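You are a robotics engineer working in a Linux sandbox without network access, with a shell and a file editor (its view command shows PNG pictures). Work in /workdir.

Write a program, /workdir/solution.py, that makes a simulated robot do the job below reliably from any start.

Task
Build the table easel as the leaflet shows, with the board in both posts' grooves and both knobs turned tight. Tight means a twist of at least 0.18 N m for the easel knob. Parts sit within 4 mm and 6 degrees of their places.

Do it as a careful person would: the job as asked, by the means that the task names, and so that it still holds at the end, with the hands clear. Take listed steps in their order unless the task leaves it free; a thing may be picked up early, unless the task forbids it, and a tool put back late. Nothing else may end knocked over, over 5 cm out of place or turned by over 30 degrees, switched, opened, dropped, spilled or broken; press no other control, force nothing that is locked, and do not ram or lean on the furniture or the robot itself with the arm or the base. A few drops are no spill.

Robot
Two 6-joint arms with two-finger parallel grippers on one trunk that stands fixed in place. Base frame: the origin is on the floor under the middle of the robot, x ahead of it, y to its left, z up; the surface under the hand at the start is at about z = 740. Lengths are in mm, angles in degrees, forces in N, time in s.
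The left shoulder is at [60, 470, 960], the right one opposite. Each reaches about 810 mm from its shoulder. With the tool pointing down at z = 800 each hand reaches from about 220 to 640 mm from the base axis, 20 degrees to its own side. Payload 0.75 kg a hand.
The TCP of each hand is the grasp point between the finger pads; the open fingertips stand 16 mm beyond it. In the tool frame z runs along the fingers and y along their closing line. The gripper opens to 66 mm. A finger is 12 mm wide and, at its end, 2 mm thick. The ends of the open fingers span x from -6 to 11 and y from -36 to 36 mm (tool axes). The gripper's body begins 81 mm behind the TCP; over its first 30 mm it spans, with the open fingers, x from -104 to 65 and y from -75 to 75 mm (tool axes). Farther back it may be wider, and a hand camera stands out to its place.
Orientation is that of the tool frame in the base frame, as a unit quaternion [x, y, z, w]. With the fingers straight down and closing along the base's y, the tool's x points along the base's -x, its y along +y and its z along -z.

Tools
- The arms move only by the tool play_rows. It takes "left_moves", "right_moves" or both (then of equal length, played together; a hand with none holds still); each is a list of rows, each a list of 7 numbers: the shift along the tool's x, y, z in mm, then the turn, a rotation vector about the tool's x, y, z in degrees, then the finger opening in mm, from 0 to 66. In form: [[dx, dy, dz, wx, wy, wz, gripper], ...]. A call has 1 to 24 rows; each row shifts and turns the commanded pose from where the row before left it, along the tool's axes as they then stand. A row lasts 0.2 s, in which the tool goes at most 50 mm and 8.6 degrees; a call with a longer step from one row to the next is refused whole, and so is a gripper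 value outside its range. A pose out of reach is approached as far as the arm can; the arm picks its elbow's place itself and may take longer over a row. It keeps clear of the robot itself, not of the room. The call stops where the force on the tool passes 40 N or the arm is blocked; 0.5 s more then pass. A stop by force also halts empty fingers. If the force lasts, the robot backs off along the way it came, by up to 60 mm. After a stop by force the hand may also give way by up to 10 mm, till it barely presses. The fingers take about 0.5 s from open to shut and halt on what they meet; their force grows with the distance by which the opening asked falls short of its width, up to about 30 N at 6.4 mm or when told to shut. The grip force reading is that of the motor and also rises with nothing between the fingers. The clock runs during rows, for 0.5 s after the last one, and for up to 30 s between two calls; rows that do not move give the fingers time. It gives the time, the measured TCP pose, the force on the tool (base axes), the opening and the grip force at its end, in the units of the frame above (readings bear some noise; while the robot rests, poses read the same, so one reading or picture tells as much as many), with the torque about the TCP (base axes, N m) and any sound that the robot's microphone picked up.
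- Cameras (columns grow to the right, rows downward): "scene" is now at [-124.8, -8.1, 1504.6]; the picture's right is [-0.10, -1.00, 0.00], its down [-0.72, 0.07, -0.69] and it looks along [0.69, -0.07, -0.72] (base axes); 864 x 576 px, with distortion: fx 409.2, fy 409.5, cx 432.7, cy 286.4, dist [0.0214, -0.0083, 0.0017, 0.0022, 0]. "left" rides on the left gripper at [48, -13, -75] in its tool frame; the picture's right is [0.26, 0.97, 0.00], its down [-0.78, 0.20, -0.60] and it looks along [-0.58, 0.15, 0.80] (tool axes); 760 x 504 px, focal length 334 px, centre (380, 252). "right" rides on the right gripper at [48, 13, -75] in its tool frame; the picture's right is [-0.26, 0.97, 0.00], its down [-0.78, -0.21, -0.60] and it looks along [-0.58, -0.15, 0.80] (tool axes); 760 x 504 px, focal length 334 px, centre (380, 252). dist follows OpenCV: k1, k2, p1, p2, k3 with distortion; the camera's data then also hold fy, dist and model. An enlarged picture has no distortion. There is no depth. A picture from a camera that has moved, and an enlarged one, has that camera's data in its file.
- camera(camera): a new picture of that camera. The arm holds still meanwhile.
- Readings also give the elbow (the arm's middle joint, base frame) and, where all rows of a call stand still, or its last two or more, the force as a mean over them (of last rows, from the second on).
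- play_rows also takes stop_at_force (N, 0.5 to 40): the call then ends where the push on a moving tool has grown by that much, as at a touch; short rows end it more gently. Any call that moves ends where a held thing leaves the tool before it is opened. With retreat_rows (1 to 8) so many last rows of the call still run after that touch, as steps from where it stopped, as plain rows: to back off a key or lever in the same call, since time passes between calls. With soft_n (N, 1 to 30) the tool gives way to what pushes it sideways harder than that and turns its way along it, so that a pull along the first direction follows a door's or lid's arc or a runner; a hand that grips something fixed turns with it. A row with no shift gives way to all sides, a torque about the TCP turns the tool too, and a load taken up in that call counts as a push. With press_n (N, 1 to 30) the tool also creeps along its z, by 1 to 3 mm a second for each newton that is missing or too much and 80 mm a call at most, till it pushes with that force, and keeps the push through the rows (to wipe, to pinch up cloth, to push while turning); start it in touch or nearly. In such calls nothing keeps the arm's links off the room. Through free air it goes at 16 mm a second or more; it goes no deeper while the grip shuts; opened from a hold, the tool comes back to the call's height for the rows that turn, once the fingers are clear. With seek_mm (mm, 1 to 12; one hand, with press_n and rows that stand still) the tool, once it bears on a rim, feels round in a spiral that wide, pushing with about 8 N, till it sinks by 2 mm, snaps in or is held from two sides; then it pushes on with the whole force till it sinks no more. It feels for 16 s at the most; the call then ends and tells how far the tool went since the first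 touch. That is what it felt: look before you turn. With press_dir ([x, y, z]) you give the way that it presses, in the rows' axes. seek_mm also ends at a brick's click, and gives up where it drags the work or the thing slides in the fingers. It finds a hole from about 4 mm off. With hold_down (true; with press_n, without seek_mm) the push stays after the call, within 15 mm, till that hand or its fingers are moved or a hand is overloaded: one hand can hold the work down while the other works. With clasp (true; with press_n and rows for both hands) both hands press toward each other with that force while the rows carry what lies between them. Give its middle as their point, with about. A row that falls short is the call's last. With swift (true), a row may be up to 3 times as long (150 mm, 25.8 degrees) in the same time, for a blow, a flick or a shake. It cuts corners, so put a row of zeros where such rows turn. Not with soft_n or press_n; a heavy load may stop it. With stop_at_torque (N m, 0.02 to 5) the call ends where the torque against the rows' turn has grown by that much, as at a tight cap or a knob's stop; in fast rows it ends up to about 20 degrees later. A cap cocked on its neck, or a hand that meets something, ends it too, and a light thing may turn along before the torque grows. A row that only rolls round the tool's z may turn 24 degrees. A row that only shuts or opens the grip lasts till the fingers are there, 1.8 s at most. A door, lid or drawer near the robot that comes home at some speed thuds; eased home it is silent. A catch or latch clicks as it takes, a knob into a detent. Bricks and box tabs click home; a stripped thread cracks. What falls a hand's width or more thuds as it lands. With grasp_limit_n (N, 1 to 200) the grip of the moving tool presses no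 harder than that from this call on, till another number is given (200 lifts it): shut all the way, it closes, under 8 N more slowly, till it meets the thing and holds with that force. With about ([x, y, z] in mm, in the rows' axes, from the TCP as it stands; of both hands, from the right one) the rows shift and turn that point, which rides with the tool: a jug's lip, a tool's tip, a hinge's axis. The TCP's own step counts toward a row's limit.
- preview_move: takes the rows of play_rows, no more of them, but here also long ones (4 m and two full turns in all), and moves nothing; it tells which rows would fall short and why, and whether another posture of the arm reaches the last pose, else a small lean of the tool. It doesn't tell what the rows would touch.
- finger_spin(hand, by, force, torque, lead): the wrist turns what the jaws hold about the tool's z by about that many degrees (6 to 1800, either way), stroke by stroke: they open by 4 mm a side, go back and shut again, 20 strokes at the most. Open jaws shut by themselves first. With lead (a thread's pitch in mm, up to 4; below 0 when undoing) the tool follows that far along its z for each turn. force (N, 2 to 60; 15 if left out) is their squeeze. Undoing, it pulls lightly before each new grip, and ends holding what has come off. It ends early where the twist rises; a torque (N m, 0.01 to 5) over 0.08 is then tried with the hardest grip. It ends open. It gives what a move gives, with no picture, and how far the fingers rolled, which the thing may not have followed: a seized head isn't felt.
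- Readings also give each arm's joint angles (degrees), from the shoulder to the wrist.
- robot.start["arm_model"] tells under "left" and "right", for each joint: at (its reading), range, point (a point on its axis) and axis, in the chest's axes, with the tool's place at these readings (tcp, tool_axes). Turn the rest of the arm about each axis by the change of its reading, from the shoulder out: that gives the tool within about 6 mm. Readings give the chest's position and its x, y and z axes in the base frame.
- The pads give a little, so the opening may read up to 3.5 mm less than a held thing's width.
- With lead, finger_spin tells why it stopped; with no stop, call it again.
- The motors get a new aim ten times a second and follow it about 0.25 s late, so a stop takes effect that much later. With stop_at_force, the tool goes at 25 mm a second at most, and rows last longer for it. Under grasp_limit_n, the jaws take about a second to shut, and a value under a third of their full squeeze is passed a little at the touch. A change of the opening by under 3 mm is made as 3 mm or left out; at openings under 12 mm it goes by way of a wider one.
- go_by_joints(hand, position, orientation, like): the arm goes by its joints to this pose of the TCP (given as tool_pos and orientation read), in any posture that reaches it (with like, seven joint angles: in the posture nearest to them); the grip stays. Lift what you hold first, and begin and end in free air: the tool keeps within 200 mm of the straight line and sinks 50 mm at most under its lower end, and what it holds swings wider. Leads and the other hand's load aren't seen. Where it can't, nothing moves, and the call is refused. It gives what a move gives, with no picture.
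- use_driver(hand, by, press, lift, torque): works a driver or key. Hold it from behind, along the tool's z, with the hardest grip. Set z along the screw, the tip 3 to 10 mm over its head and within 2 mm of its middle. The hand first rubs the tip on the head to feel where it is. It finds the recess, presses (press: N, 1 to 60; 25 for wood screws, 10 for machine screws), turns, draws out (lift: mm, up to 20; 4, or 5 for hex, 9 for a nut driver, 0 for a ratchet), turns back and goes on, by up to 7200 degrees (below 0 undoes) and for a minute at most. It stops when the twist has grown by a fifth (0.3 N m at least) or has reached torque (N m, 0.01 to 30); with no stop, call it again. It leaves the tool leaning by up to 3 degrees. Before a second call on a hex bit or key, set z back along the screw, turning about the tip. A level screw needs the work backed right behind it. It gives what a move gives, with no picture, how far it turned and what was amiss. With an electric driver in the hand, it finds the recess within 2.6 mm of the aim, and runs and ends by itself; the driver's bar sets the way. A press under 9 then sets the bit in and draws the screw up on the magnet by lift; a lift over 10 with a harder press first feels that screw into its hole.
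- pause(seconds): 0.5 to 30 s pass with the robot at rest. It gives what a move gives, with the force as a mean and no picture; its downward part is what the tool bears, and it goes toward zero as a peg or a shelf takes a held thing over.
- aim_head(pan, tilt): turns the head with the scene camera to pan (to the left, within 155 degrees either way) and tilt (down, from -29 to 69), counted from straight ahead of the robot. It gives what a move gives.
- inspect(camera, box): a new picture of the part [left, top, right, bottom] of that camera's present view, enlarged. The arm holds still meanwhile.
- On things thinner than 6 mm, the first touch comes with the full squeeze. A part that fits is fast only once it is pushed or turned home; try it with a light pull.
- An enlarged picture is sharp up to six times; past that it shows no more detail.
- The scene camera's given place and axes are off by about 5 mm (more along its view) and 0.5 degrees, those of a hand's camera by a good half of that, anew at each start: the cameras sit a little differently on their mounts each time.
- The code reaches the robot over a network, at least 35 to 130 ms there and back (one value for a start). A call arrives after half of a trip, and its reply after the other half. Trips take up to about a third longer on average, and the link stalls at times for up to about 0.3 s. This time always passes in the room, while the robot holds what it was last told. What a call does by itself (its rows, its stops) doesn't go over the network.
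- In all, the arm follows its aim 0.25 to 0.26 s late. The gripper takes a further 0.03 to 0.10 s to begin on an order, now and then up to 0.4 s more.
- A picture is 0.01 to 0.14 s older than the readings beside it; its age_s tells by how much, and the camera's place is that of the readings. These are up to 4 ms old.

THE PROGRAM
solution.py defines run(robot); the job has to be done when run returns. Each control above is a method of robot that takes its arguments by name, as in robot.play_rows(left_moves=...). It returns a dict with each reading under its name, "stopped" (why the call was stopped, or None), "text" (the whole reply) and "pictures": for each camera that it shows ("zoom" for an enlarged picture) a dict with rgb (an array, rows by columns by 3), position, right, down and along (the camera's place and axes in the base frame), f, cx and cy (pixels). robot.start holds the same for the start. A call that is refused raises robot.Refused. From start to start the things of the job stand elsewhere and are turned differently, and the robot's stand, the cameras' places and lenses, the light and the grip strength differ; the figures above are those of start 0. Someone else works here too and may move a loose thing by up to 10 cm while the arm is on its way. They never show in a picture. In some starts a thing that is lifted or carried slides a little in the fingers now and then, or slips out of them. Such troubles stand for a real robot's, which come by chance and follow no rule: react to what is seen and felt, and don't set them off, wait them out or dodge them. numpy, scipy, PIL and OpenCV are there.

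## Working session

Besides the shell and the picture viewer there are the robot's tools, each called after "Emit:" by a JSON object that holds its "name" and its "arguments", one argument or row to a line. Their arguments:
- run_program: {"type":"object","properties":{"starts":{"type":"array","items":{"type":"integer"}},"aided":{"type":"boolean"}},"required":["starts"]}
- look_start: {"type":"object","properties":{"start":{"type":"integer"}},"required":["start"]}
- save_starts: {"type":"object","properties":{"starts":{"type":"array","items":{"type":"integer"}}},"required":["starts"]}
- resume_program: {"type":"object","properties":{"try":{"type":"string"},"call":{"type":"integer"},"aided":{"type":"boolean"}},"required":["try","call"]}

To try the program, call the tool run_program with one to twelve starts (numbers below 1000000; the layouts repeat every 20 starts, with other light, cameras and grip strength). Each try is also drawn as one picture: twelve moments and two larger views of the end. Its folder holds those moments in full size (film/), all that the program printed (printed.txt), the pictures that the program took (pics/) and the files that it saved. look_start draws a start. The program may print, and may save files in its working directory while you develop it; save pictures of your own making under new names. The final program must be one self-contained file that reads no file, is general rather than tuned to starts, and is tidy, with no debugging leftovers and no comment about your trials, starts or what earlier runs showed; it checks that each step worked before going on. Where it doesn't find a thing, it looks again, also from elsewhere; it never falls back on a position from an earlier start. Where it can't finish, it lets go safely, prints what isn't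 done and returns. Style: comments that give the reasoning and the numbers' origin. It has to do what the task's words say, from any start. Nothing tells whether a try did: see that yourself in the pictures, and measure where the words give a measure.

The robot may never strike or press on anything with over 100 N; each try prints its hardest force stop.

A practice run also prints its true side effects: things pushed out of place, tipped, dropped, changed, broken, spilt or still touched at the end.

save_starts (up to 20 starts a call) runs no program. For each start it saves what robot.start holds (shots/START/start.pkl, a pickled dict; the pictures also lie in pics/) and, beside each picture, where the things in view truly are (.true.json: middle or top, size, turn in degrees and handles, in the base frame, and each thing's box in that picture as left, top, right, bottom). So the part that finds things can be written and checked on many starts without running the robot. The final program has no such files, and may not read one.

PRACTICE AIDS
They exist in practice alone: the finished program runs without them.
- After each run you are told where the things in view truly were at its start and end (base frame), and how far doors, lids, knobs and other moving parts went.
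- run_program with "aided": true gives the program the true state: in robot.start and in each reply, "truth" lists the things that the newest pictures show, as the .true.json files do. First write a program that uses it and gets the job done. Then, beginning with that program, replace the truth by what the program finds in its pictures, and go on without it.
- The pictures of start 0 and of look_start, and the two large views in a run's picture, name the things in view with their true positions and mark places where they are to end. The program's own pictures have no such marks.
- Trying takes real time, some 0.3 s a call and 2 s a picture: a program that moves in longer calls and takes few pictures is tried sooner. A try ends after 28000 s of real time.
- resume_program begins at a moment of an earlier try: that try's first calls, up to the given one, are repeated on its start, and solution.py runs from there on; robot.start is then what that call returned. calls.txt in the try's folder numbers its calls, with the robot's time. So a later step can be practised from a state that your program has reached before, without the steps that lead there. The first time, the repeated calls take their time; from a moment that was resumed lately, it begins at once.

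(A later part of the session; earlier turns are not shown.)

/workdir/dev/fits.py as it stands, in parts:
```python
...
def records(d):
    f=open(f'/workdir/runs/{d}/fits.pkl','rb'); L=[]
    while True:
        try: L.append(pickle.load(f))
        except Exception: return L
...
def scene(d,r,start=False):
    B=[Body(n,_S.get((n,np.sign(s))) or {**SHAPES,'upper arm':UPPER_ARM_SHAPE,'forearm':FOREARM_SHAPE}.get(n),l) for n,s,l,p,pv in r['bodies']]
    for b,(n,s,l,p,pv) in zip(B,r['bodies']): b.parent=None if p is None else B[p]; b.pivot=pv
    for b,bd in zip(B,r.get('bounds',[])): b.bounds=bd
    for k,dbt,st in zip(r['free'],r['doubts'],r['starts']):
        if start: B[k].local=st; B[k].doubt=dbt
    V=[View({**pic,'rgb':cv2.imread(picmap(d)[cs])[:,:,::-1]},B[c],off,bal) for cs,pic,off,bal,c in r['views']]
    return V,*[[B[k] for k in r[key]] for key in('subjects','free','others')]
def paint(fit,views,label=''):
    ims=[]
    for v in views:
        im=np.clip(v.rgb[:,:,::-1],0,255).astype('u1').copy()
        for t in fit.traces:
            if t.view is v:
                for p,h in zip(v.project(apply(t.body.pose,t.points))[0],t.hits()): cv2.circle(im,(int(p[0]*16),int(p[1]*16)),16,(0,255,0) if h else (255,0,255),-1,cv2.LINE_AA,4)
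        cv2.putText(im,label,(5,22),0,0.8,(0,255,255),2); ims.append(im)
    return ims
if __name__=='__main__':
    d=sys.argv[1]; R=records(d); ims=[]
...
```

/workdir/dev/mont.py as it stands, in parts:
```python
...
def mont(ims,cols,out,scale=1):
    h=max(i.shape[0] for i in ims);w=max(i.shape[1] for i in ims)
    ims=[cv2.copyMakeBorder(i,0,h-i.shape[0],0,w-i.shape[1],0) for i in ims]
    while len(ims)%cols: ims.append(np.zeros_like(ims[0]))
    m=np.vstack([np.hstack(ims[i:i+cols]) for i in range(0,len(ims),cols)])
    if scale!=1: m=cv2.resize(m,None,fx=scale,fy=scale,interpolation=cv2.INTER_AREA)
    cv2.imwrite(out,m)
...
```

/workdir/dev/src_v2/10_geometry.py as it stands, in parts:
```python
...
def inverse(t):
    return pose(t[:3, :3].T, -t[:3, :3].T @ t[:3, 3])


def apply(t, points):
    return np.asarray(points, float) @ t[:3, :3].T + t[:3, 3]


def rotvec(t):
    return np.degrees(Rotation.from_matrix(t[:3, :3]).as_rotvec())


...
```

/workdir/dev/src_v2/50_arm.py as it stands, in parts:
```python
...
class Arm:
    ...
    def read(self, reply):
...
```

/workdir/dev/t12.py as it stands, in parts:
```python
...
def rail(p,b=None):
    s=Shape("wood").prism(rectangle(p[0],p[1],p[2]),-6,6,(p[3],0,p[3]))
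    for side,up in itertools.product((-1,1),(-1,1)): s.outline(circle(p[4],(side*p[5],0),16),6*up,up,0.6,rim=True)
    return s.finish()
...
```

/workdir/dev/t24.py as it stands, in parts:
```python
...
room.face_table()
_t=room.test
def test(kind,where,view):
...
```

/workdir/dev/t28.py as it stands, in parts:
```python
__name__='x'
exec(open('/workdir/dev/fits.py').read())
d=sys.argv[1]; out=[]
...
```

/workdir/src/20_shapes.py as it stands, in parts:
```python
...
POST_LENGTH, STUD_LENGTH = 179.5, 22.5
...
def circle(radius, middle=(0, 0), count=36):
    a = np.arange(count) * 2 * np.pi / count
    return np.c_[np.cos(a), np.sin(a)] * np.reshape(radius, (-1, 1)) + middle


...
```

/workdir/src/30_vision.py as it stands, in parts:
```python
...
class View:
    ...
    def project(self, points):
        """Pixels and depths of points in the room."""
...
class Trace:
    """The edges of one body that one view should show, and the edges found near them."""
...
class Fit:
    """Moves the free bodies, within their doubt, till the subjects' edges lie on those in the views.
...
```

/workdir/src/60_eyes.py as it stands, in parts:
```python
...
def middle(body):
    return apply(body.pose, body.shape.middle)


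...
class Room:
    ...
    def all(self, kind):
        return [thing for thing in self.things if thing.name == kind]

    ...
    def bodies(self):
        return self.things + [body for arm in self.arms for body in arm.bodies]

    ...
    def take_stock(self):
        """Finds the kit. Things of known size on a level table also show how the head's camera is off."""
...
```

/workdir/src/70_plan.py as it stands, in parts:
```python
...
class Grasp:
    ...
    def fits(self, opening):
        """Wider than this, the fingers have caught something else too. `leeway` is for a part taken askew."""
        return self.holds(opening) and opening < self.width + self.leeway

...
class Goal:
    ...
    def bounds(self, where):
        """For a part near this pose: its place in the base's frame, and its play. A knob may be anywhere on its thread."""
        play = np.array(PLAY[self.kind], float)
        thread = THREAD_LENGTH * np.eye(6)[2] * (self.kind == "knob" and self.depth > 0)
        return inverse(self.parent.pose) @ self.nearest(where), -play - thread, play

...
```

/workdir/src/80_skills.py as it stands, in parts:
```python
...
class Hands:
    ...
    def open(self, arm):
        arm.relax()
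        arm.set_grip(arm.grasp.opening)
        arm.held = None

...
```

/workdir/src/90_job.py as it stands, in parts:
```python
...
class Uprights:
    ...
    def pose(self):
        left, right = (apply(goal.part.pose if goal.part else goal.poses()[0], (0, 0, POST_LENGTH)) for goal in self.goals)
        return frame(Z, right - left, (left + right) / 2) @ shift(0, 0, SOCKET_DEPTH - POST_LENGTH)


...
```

View /workdir/dev/a.png

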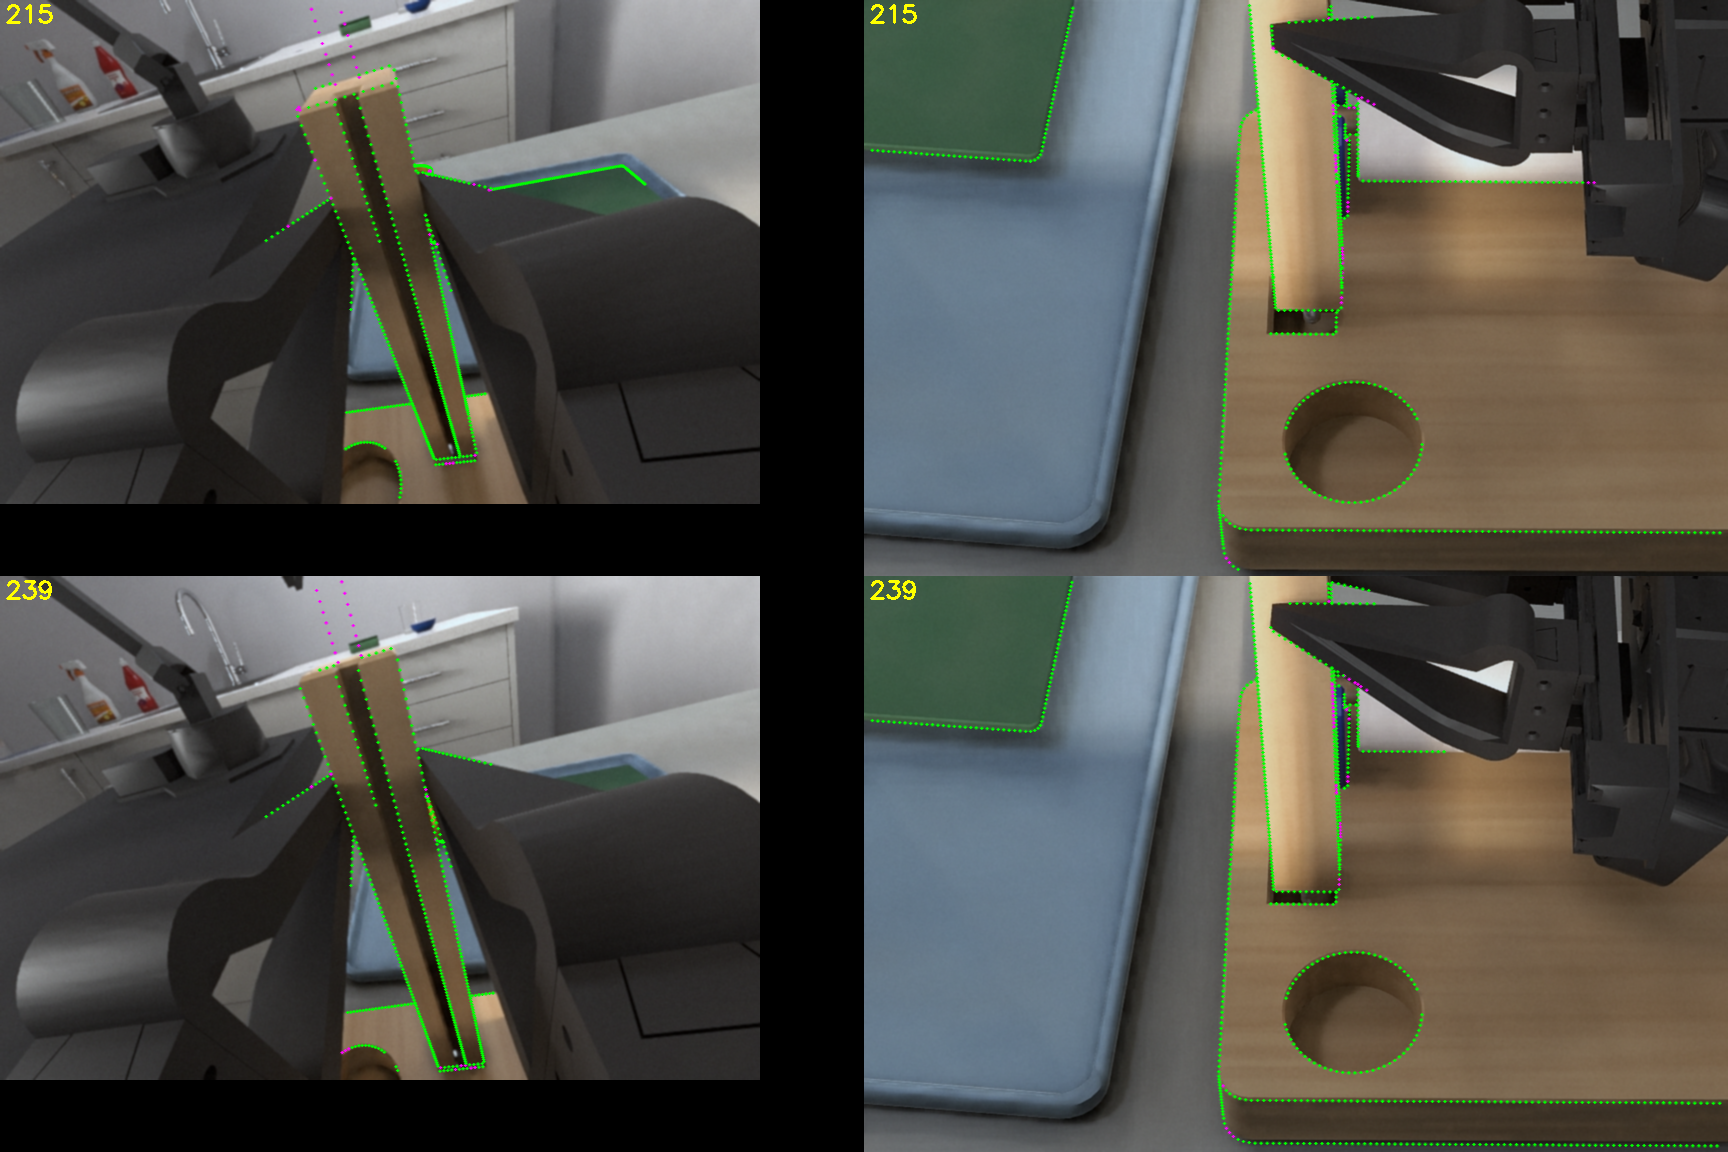

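```bash
cd /workdir; cat > dev/t30.py <<'EOF'
"""replays take_stock; prints the scores of all rotations for posts"""
src=open('/workdir/dev/t24.py').read()
exec(src[:src.index('_t=room.test')])
note=lambda *a:None
_t=room.test; K=[]
def test(kind,where,view):
    r=_t(kind,where,view)
    if kind=='post': print('   ->',np.round(r[:2],2),middle(r[2]),'stud',r[2].pose[:3,2].round(),'groove',r[2].pose[:3,0].round()); K.append((r[2],view))
    return r
room.test=test
room.take_stock()
exec(open('/workdir/dev/fits.py').read().split('def paint')[1].split("if __name__")[0].join(['def paint','']))
ims=[]
for p in room.all('post'):
    v=[v for b,v in K if np.linalg.norm(middle(b)-middle(p))<15][-1]; ims+=paint(Fit([v],[p],[p],room.bodies()),[v])
mont(ims,2,'/workdir/dev/a.png',1)
EOF
python3 dev/t30.py 022_start60
```

```text
   -> [675.    0.9] [ 448.16 -371.39  755.  ] stud [-1. -0.  0.] groove [ 0. -0.  1.]
   -> [622.57   0.95] [ 448.29 -371.45  755.  ] stud [ 1.  0. -0.] groove [0. 0. 1.]
   -> [-661.67    0.23] [ 448.46 -382.16  755.  ] stud [-1.  0.  0.] groove [ 0.  1. -0.]
   -> [329.48   0.92] [ 448.3  -371.48  755.  ] stud [ 1.  0. -0.] groove [ 0. -1.  0.]
   -> [360.43   0.84] [ 448.2  -371.39  755.  ] stud [-1. -0.  0.] groove [-0.  0. -1.]
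   -> [327.73   0.92] [ 448.3  -371.48  755.  ] stud [ 1.  0. -0.] groove [-0. -0. -1.]
   -> [379.23   0.85] [ 448.17 -371.39  755.  ] stud [-1. -0.  0.] groove [ 0. -1. -0.]
   -> [-653.68    0.23] [ 448.41 -380.68  755.  ] stud [ 1.  0. -0.] groove [-0.  1. -0.]
   -> [505.67   0.88] [ 448.26 -317.56  755.  ] stud [-1. -0.  0.] groove [0. 0. 1.]
   -> [593.01   0.94] [ 448.09 -317.56  755.  ] stud [ 1.  0. -0.] groove [0. 0. 1.]
   -> [-614.19    0.25] [ 448.11 -325.11  755.  ] stud [-1.  0.  0.] groove [ 0.  1. -0.]
   -> [309.94   0.91] [ 448.1  -317.58  755.  ] stud [ 1.  0. -0.] groove [ 0. -1.  0.]
   -> [-352.78    0.26] [ 448.08 -322.73  755.  ] stud [-1.  0.  0.] groove [-0.  0. -1.]
   -> [308.21   0.91] [ 448.1  -317.58  755.  ] stud [ 1.  0. -0.] groove [-0. -0. -1.]
   -> [-350.53    0.27] [ 448.09 -322.73  755.  ] stud [-1.  0. -0.] groove [-0. -1. -0.]
   -> [-724.89    0.17] [ 447.99 -324.85  755.  ] stud [ 1. -0. -0.] groove [0. 1. 0.]
```

View /workdir/dev/a.png

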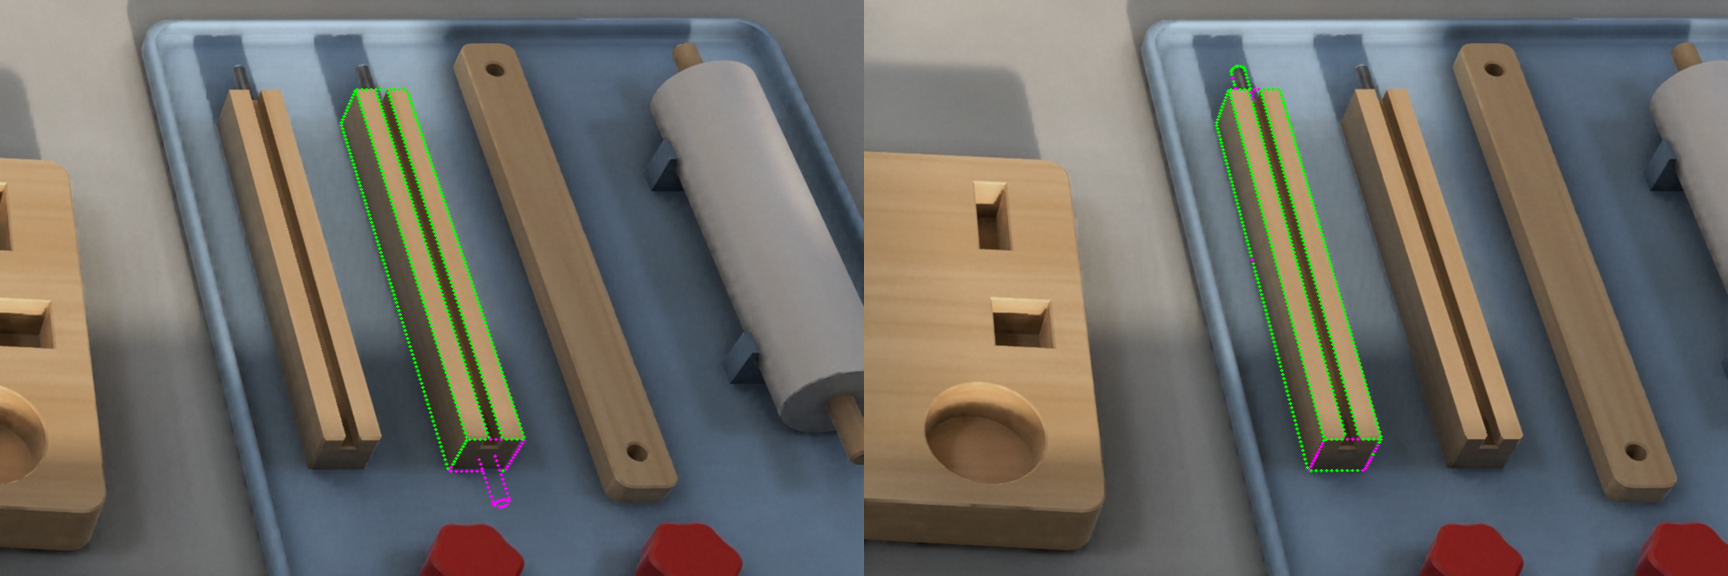

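```bash
cd /workdir; awk -F'[][]' '$2>=636 && $2<=700' runs/022_start65/notes.txt | grep -v nudge | cut -c1-190 | head -50; python3 dev/fits.py 022_start65 655 668
```

```text
[636]    refind post True [ 0.48  0.92 -0.94 -1.61  0.04  2.03] 
[636] CHECKPOINT
[636] PLAN right knob -> right knob 0.2 right [ 0.  0. 13.] [ 33.  13. 128.   4.  39.  35.] [49. 18. 79.  4. 82. 80.]
[641]       fit   | [-0.08  0.05 -0.65 -0.04 -0.01 -0.01] | 0.92 0.99
[644]       fit   | [-0.07 -0.06  0.01 -0.01 -0.   -0.  ] | 0.94 0.99
[647] at grasp [-0.25  0.36 -0.34  0.04  0.03  0.04]
[648] closed 32.0 33
[651]       fit   | [ 0.01 -0.02  0.03 -0.02  0.    0.  ] | 1.00 1.00
[651] lifted 32.0 [-0.41  0.03 -0.18 -0.05 -0.22  0.01]
[656]       fit  post 0.46 | [-0.18  0.59 -0.11  0.02 -0.21 -0.01] | 0.92 0.95
[656]    seen [-5.28  0.97 17.58] [ 0.07 -0.28 -0.  ]
[659]       fit  rail 0.50 | [-0.39 -0.46 -0.41  0.03 -0.03 -0.  ] | 0.91 0.96
[659]    seen [-0.39  0.53 10.05] [ 0.04 -0.1  -0.  ]
[665]    settled [-1.22 -1.48  6.08]
[666]    pushed 0 [1.11 1.35 2.96]
[667]    pressed [0.77 1.31 2.95]
[670]       fit  rail 0.52 | [-0.17 -0.4   0.08 -0.01 -0.    0.03] | 0.91 0.94
[670]    seen [-0.25  1.45 12.64] [ 0.44 -0.12 -0.  ]
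[673]       fit  rail 0.64 | [-0.13  0.03 -0.03  0.04  0.01 -0.01] | 0.92 0.94
[673]    seen [-0.65  0.76  9.09] [ 0.06  0.2  -0.  ]
[676]    settled [-0.51  0.07  6.93]
[677]    pushed 1 [0.55 0.52 3.06]
[678]    pressed [0.64 0.73 2.96]
[681]       fit  rail 0.55 | [-0.11  0.05 -0.18  0.01 -0.02  0.01] | 0.91 0.94
[681]    seen [-0.93 -0.02 12.99] [-0.28  0.25 -0.  ]
[684]       fit   | [ 0.09  0.07  0.04  0.   -0.03 -0.02] | 0.93 0.93
[684]    seen [ 0.24 -1.49 10.88] [-0.05  0.02 -0.  ]
[688]    settled [ 0.09 -0.04  6.97]
[689]    pushed 2 [0.68 0.07 3.11]
[690]    pressed [0.53 0.38 3.08]
[693]       fit  rail 0.60 | [-0.2  -0.21 -0.02  0.01  0.04 -0.01] | 0.92 0.93
[693]    seen [-0.37 -0.05 12.08] [ 0.12 -0.   -0.  ]
[696]       fit  rail 0.60 | [ 0.01 -0.03  0.07 -0.01 -0.03 -0.  ] | 0.92 0.93
[696]    seen [ 0.16  0.34 10.34] [ 0.04 -0.06 -0.  ]
651 knob 1.00 finger 0.88 finger 0.94
659 base 0.94 board 0.89 roll 0.97 rail 0.50 post 0.88 fork 0.81 knob 0.93 fork 0.87 finger 0.94 finger 0.81 post 0.96
```

```bash
cd /workdir; python3 dev/fits.py 022_start65 673 696
```

```text
673 base 0.97 board 0.90 roll 0.96 rail 0.64 post 0.69 post 0.92 fork 0.90 knob 0.93 fork 0.89 finger 0.94 finger 0.76
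696 base 0.97 board 0.88 roll 0.97 rail 0.60 fork 0.86 knob 0.93 fork 0.88 finger 0.89 finger 0.70 post 0.93
```

View /workdir/dev/a.png

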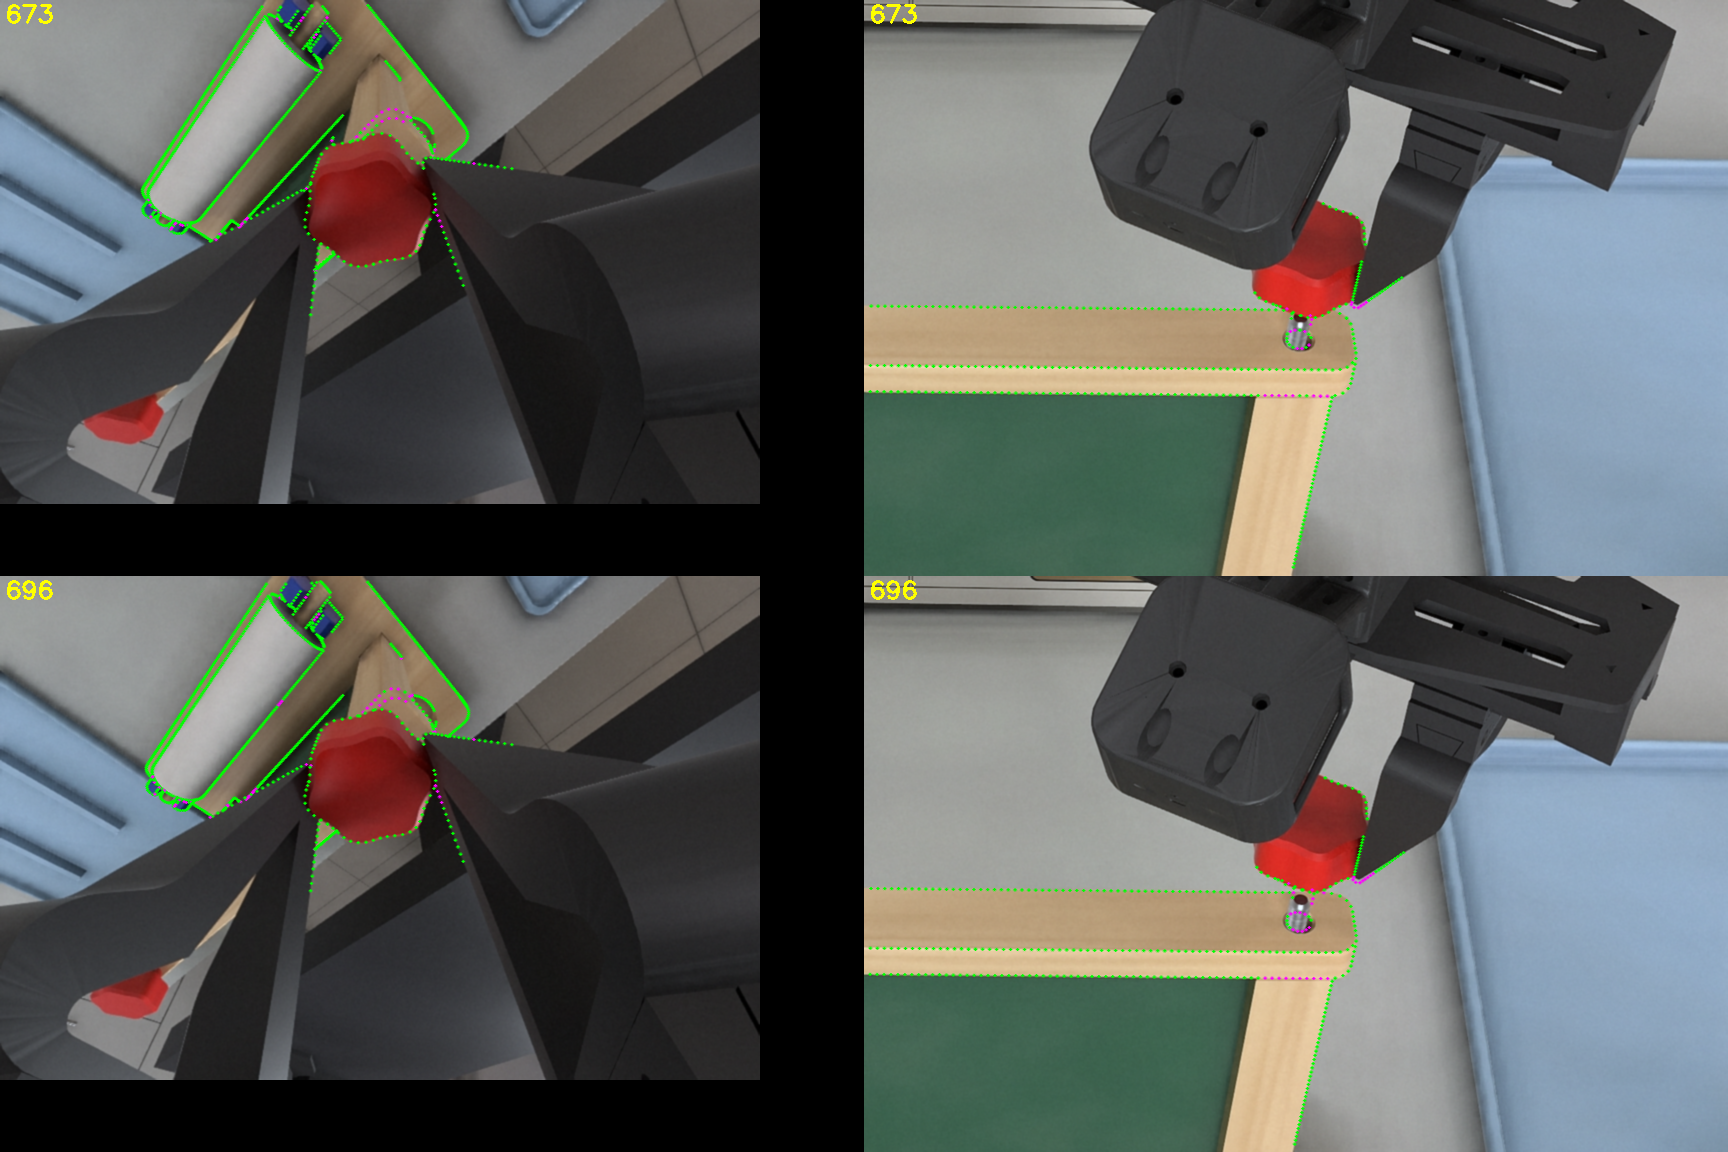

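```bash
cd /workdir; cat > dev/t31.py <<'EOF'
"""t31.py RUN n ... : zoom on the stud in recorded fits"""
exec(open('/workdir/dev/fits.py').read().split("if __name__")[0])
ims=[]
for arg in sys.argv[1:]:
    d,n=arg.split(':'); d='022_start'+d if '_' not in d else d
    r=[r for r in records(d) if r['n']<=int(n) and r['tag']==''][-1]; V,subj,free,oth=scene(d,r); v=V[-1]
    knob=[b for b in subj if b.name=='knob' and b.parent and b.parent.name=='tool'][0]
    post=min((b for b in subj if b.name=='post'),key=lambda b:np.linalg.norm(middle(b)-middle(knob))); rail=[b for b in subj if b.name=='rail'][0]
    top=apply(post.pose,(0,0,POST_LENGTH+17)); c=v.project(top)[0]; k=6; x0,y0=(c-(45,55)).astype(int)
    im=cv2.resize(np.clip(v.rgb[y0:y0+90,x0:x0+90,::-1],0,255).astype('u1'),None,fx=k,fy=k,interpolation=cv2.INTER_CUBIC)
    for b,col in ((post,(255,0,255)),(rail,(0,255,0)),(knob,(255,255,0))):
        for p in Trace(v,b,oth).pixels: cv2.circle(im,tuple(((p-(x0,y0)+0.5)*k).astype(int)),2,col,-1)
    hole=min((apply(rail.pose,(s*100,0,0)) for s in(-1,1)),key=lambda h:np.linalg.norm(h-top))
    cv2.putText(im,arg,(5,22),0,0.8,(0,255,255),2); ims.append(im)
    print(arg,'post top - hole',apply(post.pose,(0,0,POST_LENGTH+6))-hole,'post local',post.local[:3,3],rotvec(post.local@inverse(post.bounds[0])),'rail',rail.local[:3,3])
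mont(ims,3,'/workdir/dev/a.png',1)
EOF
python3 dev/t31.py 65:696 65:760 62:660 63:540 69:630 77:590
```

```text
65:696 post top - hole [ 6.79 -1.42 -0.48] post local [100.21   0.6  -21.47] [-2.1   0.65 -0.45] rail [  0.97   0.71 164.8 ]
65:760 post top - hole [ 6.41 -2.26 -0.73] post local [100.21   0.57 -21.44] [-1.96  0.86 -0.52] rail [  0.83   0.71 164.8 ]
62:660 post top - hole [ 3.13 -0.24 -1.93] post local [100.4    0.46 -22.23] [-1.05  0.19 -0.67] rail [  0.81   1.62 164.8 ]
63:540 post top - hole [ 5.24  1.91 -0.58] post local [-100.07    0.34  -21.7 ] [-1.81 -0.41 -0.66] rail [  0.49   1.16 164.5 ]
69:630 post top - hole [ 2.54 -0.04 -1.04] post local [ 99.88  -0.48 -21.86] [-0.66  0.16  0.38] rail [  0.37   0.24 164.58]
77:590 post top - hole [-0.14  1.26 -0.28] post local [-100.02   -0.07  -21.41] [-0.38 -0.21  0.69] rail [  0.55   0.6  164.17]
```

```bash
cd /workdir; wc src/*.py; cat src/10_geometry.py src/20_shapes.py
```

```text
    94    346   2646 src/10_geometry.py
   305   1867  14629 src/20_shapes.py
   323   2346  18062 src/30_vision.py
    61    363   2683 src/40_kinematics.py
   262   1769  14435 src/50_arm.py
   351   2139  18047 src/60_eyes.py
   493   3874  28378 src/70_plan.py
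   413   2334  20690 src/80_skills.py
   280   1694  14514 src/90_job.py
  2582  16732 134084 total
import itertools
from collections import Counter, namedtuple

import cv2
import numpy as np
from scipy.linalg import block_diag
from scipy.spatial import ConvexHull
from scipy.spatial.transform import Rotation

# ---------------------------------------------------------------------------
# Geometry. Poses are 4 x 4 matrices, lengths mm, angles degrees.
# ---------------------------------------------------------------------------

X, Y, Z = np.eye(3)


def unit(v):
    v = np.asarray(v, float)
    return v / (np.linalg.norm(v, axis=-1, keepdims=True) + 1e-12)


def pose(rotation=None, position=(0, 0, 0)):
    t = np.eye(4)
    if rotation is not None:
        t[:3, :3] = rotation
    t[:3, 3] = position
    return t


def shift(x=0.0, y=0.0, z=0.0):
    return pose(None, (x, y, z))


def turn(axis, angle, about=(0, 0, 0)):
    """The motion that turns by `angle` round `axis` through the point `about`."""
    r = cv2.Rodrigues(unit(axis) * np.radians(angle))[0]
    return pose(r, np.asarray(about, float) - r @ about)


def frame(z, x, position=(0, 0, 0)):
    """The pose with this z axis whose x axis lies nearest to `x`."""
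    z = unit(z)
    x = unit(np.asarray(x, float) - z * np.dot(x, z))
    return pose(np.c_[x, np.cross(z, x), z], position)


def inverse(t):
    return pose(t[:3, :3].T, -t[:3, :3].T @ t[:3, 3])


def apply(t, points):
    return np.asarray(points, float) @ t[:3, :3].T + t[:3, 3]


def rotvec(t):
    return np.degrees(Rotation.from_matrix(t[:3, :3]).as_rotvec())


def twist(step, about=(0, 0, 0)):
    """The motion that turns by the rotation vector step[3:] round `about`, then shifts by step[:3]."""
    return shift(*step[:3]) @ turn(step[3:], np.linalg.norm(step[3:]), about)


def difference(a, b, point=(0, 0, 0)):
    """Shift of a body's `point` and turn, in the axes of the frame both poses are given in, from b to a."""
    return np.r_[apply(a, point) - apply(b, point), rotvec(a @ inverse(b))]


def gap(a, b, point=(0, 0, 0)):
    """Distance and angle between two poses."""
    d = difference(a, b, point)
    return np.linalg.norm(d[:3]), np.linalg.norm(d[3:])


def blend(a, b, share, point=(0, 0, 0)):
    """The pose on the way from a to b along which the body's `point` goes straight."""
    return twist(difference(b, a, point) * share, apply(a, point)) @ a


def heading(v):
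    return np.degrees(np.arctan2(v[1], v[0]))


def angle_between(a, b):
    return np.degrees(np.arccos(np.clip(unit(a) @ unit(b), -1, 1)))


def wrap(angle, period=360):
    return (angle + period / 2) % period - period / 2


def ramp(v, zero, one):
    return np.clip((v - zero) / (one - zero), 0, 1)


# ---------------------------------------------------------------------------
# Shapes. Outer sizes are the kit's; holes, grooves and chamfers were measured in
# enlarged pictures of the parts and of the gripper.
# ---------------------------------------------------------------------------

TABLE = 740.0                 # the surface under the hands
TRAY_FLOOR = TABLE + 4
BASE_TOP = TABLE + 30
POST_X, FORK_X, CUP_X = 100.0, 92.0, 82.0    # the base's holes, either side of its middle
FORK_Y, CUP_Y = 54.0, -53.0
SOCKET_DEPTH = 22.0           # of all the holes in the base
POST_LENGTH, STUD_LENGTH = 179.5, 22.5
NOTCH_FLOOR = 50.0            # above the fork's foot
BOARD_WIDTH, BOARD_HEIGHT = 189.0, 156.0
RAIL_THICKNESS = 12.0
KNOB_HEIGHT, KNOB_GRIP = 21.0, 13.0      # the pads bear on the middle of its head
THREAD_LENGTH = 6.5           # a knob drops onto its stud till it is this far over the rail; M6, so 1 mm a turn
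FINGER_TIP = 16.0             # beyond the TCP
PINCH = np.array([3.5, 0, 10])    # the middle of the pads' ends, in the tool's axes: that is where they bear


def rectangle(width, depth, radius=0.0, middle=(0, 0)):
    points = []
    for k, corner in enumerate(((1, 1), (-1, 1), (-1, -1), (1, -1))):
        for a in np.radians(90 * k + (np.linspace(0, 90, 5) if radius else np.zeros(1))):
            points.append(np.multiply(corner, (width / 2 - radius, depth / 2 - radius))
                          + radius * np.array([np.cos(a), np.sin(a)]))
    return np.array(points) + middle


def circle(radius, middle=(0, 0), count=36):
    a = np.arange(count) * 2 * np.pi / count
    return np.c_[np.cos(a), np.sin(a)] * np.reshape(radius, (-1, 1)) + middle


def extrude(outline, *heights):
    return np.array([(x, y, z) for z in heights for x, y in outline], float)


def cuboid(xs, ys, zs):
    return np.array(list(itertools.product(xs, ys, zs)), float)


class Solid:
    """A convex piece of a body: it hides what lies behind it and is in the way of the hands."""

    def __init__(self, points):
        hull = ConvexHull(points)
        self.corners = np.asarray(points, float)[hull.vertices]
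        self.planes = np.unique(np.round(hull.equations, 3), axis=0)
        self.middle = (self.corners.min(0) + self.corners.max(0)) / 2
        self.radius = np.linalg.norm(self.corners - self.middle, axis=1).max()

    def skin(self, spacing=9.0):
        """Points along the edges: two convex solids that meet have an edge of one inside the other."""
        on_face = np.abs(self.corners @ self.planes[:, :3].T + self.planes[:, 3]) < 0.2
        points = [self.corners]
        for i, j in zip(*np.nonzero(np.triu(on_face.astype(int) @ on_face.T >= 2, 1))):
            count = int(np.linalg.norm(self.corners[i] - self.corners[j]) / spacing)
            points.append(np.linspace(self.corners[i], self.corners[j], count + 2)[1:-1])
        points = np.vstack(points)
        return points[np.unique(np.round(points / (spacing / 2)), axis=0, return_index=True)[1]]

    def distance(self, points):
        """Distance to the farthest face plane: exact in front of a face, too small near a corner."""
        return (points @ self.planes[:, :3].T + self.planes[:, 3]).max(-1)

    def hides(self, points, eye):
        start = points @ self.planes[:, :3].T + self.planes[:, 3] + 0.25
        rate = unit(eye - points) @ self.planes[:, :3].T
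        reach = -start / np.where(np.abs(rate) < 1e-9, 1e-9, rate)
        enter = np.where(rate < 0, reach, 0).max(1)
        leave = np.where(rate >= 0, reach, np.inf).min(1)
        return np.minimum(leave, np.linalg.norm(eye - points, axis=1)) > np.maximum(enter, 0) + 0.1


class Shape:
    """Points along a body's edges, each with the two faces that meet there, and its solids."""
    SPACING = 2.0

    def __init__(self, colour):
        self.colour = colour
        self.solids = []
        self.samples = []
        self.bulk = []                # the corners of what has the body's own colour

    def edge(self, a, b, normals, chamfer=0.0, rim=False, colour=None):
        """`rim`: the edge of a hole, with the body's own colour on both sides."""
        length = np.linalg.norm(b - a)
        count = max(1, round(length / self.SPACING))
        n1, n2 = unit(normals)
        inward1, inward2 = unit(n1 * (n1 @ n2) - n2), unit(n2 * (n1 @ n2) - n1)
        for share in (np.arange(count) + 0.5) / count:
            self.samples.append((a + (b - a) * share, unit(b - a), n1, n2, inward1, inward2, chamfer,
                                 rim, n1 @ n2 < 0.6, length / count, colour or self.colour))

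    def outline(self, outline, z, up, chamfer=0.0, rim=False, place=np.eye(4), colour=None):
        for a, b in zip(outline, np.roll(outline, -1, 0)):
            out = unit([b[1] - a[1], a[0] - b[0], 0]) * (-1 if rim else 1)
            self.edge(apply(place, [*a, z]), apply(place, [*b, z]), np.array([up * Z, out]) @ place[:3, :3].T,
                      chamfer, rim, colour)

    def prism(self, outline, low, high, chamfers=(0, 0, 0), place=np.eye(4), pieces=None, ends=(1, 1), colour=None):
        """An anticlockwise outline drawn out along z; chamfers at its foot, sides and top."""
        for wanted, z, up, chamfer in zip(ends, (low, high), (-1, 1), chamfers[::2]):
            if wanted:
                self.outline(outline, z, up, chamfer, place=place, colour=colour)
        for before, point, after in zip(np.roll(outline, 1, 0), outline, np.roll(outline, -1, 0)):
            u, v = point - before, after - point
            if u[0] * v[1] - u[1] * v[0] > 1e-6:
                normals = np.array([[u[1], -u[0], 0], [v[1], -v[0], 0]]) @ place[:3, :3].T
                self.edge(apply(place, [*point, low + chamfers[0]]), apply(place, [*point, high - chamfers[2]]),
                          normals, chamfers[1], colour=colour)
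        for piece in pieces or [outline]:
            self.solids.append(Solid(apply(place, extrude(piece, low, high))))
            if colour is None:
                self.bulk += list(self.solids[-1].corners)
        return self

    def finish(self, creases=True):
        """`creases`: whether an edge shows where both its faces are in view."""
        if self.samples:
            (self.points, self.tangents, self.normal1, self.normal2, self.inward1, self.inward2, self.chamfers,
             self.rims, self.sharp, self.lengths, self.colours) = map(np.array, zip(*self.samples))
            self.sharp &= creases
        self.corners = np.vstack([s.corners for s in self.solids])
        self.bulk = np.array(self.bulk or self.corners)
        self.middle = (self.bulk.min(0) + self.bulk.max(0)) / 2
        self.radius = np.linalg.norm(self.corners - self.middle, axis=1).max()
        self.skin = np.vstack([s.skin() for s in self.solids])
        return self


UPRIGHT = turn(X, 90)         # stands an outline drawn in x and y up in x and z


def base_shape():
    """Origin in the middle of the top; x along it, y toward the forks."""
    s = Shape("wood").prism(rectangle(250, 172, 10), -30, 0, (1, 0, 1))
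    for side in (-1, 1):
        for hole in (rectangle(23, 23, 0, (side * POST_X, 0)), rectangle(13, 35, 0, (side * FORK_X, FORK_Y)),
                     circle(22.7, (side * CUP_X, CUP_Y))):
            s.outline(hole, 0, 1, 0.1, rim=True)
    return s.finish()


def fork_shape():
    """Origin under the foot; x across the prongs, z toward them."""
    half = np.array([(17, 0), (17, 63), (13, 68), (8, 68), (5.7, 62), (5.7, 52.5), (3, NOTCH_FLOOR)])
    prong = np.array([(5.7, 50), (17, 50), (17, 63), (13, 68), (8, 68), (5.7, 62)])
    pieces = [rectangle(34, 50, 0, (0, 25)), prong, prong * (-1, 1)]
    return Shape("blue").prism(np.r_[half, half[::-1] * (-1, 1)], -6, 6, (0.8, 0.8, 0.8), UPRIGHT, pieces).finish()


def post_shape():
    """Origin under the foot; z toward the stud, the groove on the +x face."""
    s = Shape("wood")
    cheek = rectangle(6, 8.5, 0, (8, 6.75))
    s.prism(rectangle(22, 22), 0, POST_LENGTH, (0.5, 0.35, 0.2), pieces=[rectangle(16, 22, 0, (-3, 0)), cheek, cheek * (1, -1)])
    for side in (-1, 1):
        s.edge(np.array([11, 2.5 * side, 1.5]), np.array([11, 2.5 * side, POST_LENGTH]), [X, -side * Y], rim=True)
    s.prism(circle(2.9, count=16), POST_LENGTH, POST_LENGTH + STUD_LENGTH - 0.6, (0, 0, 1.0), ends=(0, 1), colour="any")
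    return s.finish()


def board_shape():
    """Origin in the middle; x along the long edges, y through it."""
    return Shape("green").prism(rectangle(BOARD_WIDTH, BOARD_HEIGHT, 4), -2, 2, (0.9, 0, 0.9), UPRIGHT).finish(creases=False)


def rail_shape():
    """Origin in the middle; x along it, z along its holes."""
    s = Shape("wood").prism(rectangle(232, 24, 6.5), -6, 6, (0.8, 0, 0.8))
    for side, up in itertools.product((-1, 1), (-1, 1)):
        s.outline(circle(3.45, (side * POST_X, 0), 16), 6 * up, up, 0.6, rim=True)
    return s.finish()


def roll_shape():
    """Origin in the middle; z along the axle."""
    s = Shape("white").prism(circle(20.9), -80, 80, (0.5, 0, 0.5))
    s.prism(circle(5, count=20), 80, 105.6, (0, 0, 0.8), ends=(0, 1), colour="wood")
    s.prism(circle(5, count=20), -105.6, -80, (0.8, 0, 0), ends=(1, 0), colour="wood")
    return s.finish()


def cup_shape():
    """Origin under the bottom; z toward the mouth."""
    s = Shape("yellow").prism(circle(21.8), 0, 54, (1.6, 0, 0.4))
    s.outline(circle(19.8), 54, 1, 0.2, rim=True)
    return s.finish(creases=False)


def knob_shape():
    """Origin under the hub; z toward the head, a lobe on x."""
    s = Shape("red").prism(circle(15.75 + np.cos(np.arange(48) * np.pi / 4), count=48), 7, KNOB_HEIGHT, (0.3, 0, 0.7))
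    return s.prism(circle(10, count=24), 0, 7, (0.5, 0, 0), ends=(1, 0)).finish(creases=False)


def tray_shape():
    """Origin under the middle; x along the longer sides."""
    rims = [rectangle(330, 6, 0, (0, s * 137)) for s in (-1, 1)] + [rectangle(6, 280, 0, (s * 162, 0)) for s in (-1, 1)]
    s = Shape("tray").prism(rectangle(330, 280, 14), 0, 16, (3.5, 0, 6), pieces=rims)
    s.solids.append(Solid(extrude(rectangle(330, 280), 0, TRAY_FLOOR - TABLE)))
    return s.finish(creases=False)


def block_shape(*pieces):
    """A body that is only in the way and isn't looked for."""
    s = Shape(None)
    s.solids = [Solid(p) for p in pieces]
    return s.finish()


def finger_shape(side):
    """In the tool's axes, from the inner face at the tip. The faces part toward the root."""
    def section(xs, ys, z):
        return np.array([(xs[0], ys[0], z), (xs[0], ys[1], z), (xs[1], ys[1], z), (xs[1], ys[0], z)]) * (1, side, 1)

    tip, neck = section((-1.5, 8.5), (0, 1.8), FINGER_TIP), section((-11.7, 14.7), (2.7, 14.5), -14)
    knee, root = section((-30, 28), (8, 28), -45), section((-22, 22), (8, 28), -79)
    s = Shape("black")
    normals = [unit(np.cross(tip[(k + 1) % 4] - tip[k], neck[k] - tip[k])) for k in range(4)]
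    normals = [n * np.sign(n @ (tip[k] - np.r_[tip, neck].mean(0))) for k, n in enumerate(normals)]
    for k in range(4):
        s.edge(tip[k], tip[(k + 1) % 4], [normals[k], Z])
        s.edge(tip[k], neck[k], [normals[k], normals[k - 1]])
    s.solids = [Solid(np.r_[tip, neck]), Solid(np.r_[neck, knee, root])]
    return s.finish(creases=False)


def palm_shape(side):
    """The fingers' slide, their motor, a bracket, the camera and the wrist, in the tool's axes."""
    return block_shape(cuboid((-38, 33), (-75, 75), (-104, -79)), cuboid((-38, 15), (-22, 22), (-140, -104)),
                       cuboid((-114, -37), (-24, 24), (-144, -102)),
                       cuboid((41, 66), (-13 * side - 14, -13 * side + 14), (-98, -76)),
                       cuboid((-30, 30), (-30, 30), (-215, -140)))


UPPER_ARM_SHAPE = block_shape(cuboid((-35, 35), (-45, 45), (0, 270)), cuboid((-30, 95), (-55, 55), (260, 340)))
FOREARM_SHAPE = block_shape(cuboid((0, 190), (-22, 22), (-22, 22)), cuboid((190, 320), (-38, 38), (-26, 26)))
SHAPES = dict(base=base_shape(), fork=fork_shape(), post=post_shape(), board=board_shape(), rail=rail_shape(),
              roll=roll_shape(), cup=cup_shape(), knob=knob_shape(), tray=tray_shape())


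class Body:
    """A shape at a pose, given in its parent's frame (the room's if it has none).

    `doubt` is the covariance of that pose at the next look: of the shift of the `pivot` and of the
    turn, along the parent's axes. After a look it goes back to `play`. `bounds` holds a pose and the
    least and greatest shifts and turns from it that the body's floor or `seat` allows."""

    def __init__(self, name, shape=None, local=None, parent=None):
        self.name, self.shape, self.parent = name, shape, parent
        self.local = np.eye(4) if local is None else local
        self.bounds = self.seat = None
        self.guesses = []             # other poses that it may have taken since it was last seen
        self.allow(0, 0)

    @property
    def pose(self):
        return self.local if self.parent is None else self.parent.pose @ self.local

    @pose.setter
    def pose(self, value):
        self.local = value if self.parent is None else inverse(self.parent.pose) @ value

    def attach(self, parent):
        where = self.pose
        self.parent, self.bounds, self.seat = parent, None, None
        self.pose = where

    def lineage(self):
        return [self] + (self.parent.lineage() if self.parent else [])

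    def allow(self, shifts, turns, pivot=(0, 0, 0)):
        self.play = self.doubt = variances(shifts, turns)
        self.pivot = np.asarray(pivot, float)

    def loosen(self, shifts, turns):
        self.doubt = self.play + variances(shifts, turns)

    def lay(self):
        """A loose thing may shift and turn in the plane. Its height is only as sure as the pictures are."""
        self.attach(None)
        self.allow((0.7, 0.7, 0.25), (0.1, 0.1, 0.5 if self.name != "knob" else 3), self.shape.middle)
        height, tilt = (0.7, 0.3) if self.name == "base" else (1.2, 0.7)
        slack = np.array([np.inf, np.inf, height, tilt, tilt, np.inf])
        self.bounds = self.local, -slack, slack

    def confine(self):
        """Without this, a pose would wander off in the directions that the pictures show poorly."""
        if self.bounds:
            anchor, low, high = self.bounds
            step = np.clip(difference(self.local, anchor, self.pivot), low, high)
            self.local = twist(step, apply(anchor, self.pivot)) @ anchor


def placed(bodies):
    return [(body.shape, body.pose) for body in bodies]


def variances(shifts, turns):
    return np.diag(np.r_[np.broadcast_to(shifts, 3), np.broadcast_to(turns, 3)] ** 2 + 1e-6)
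```

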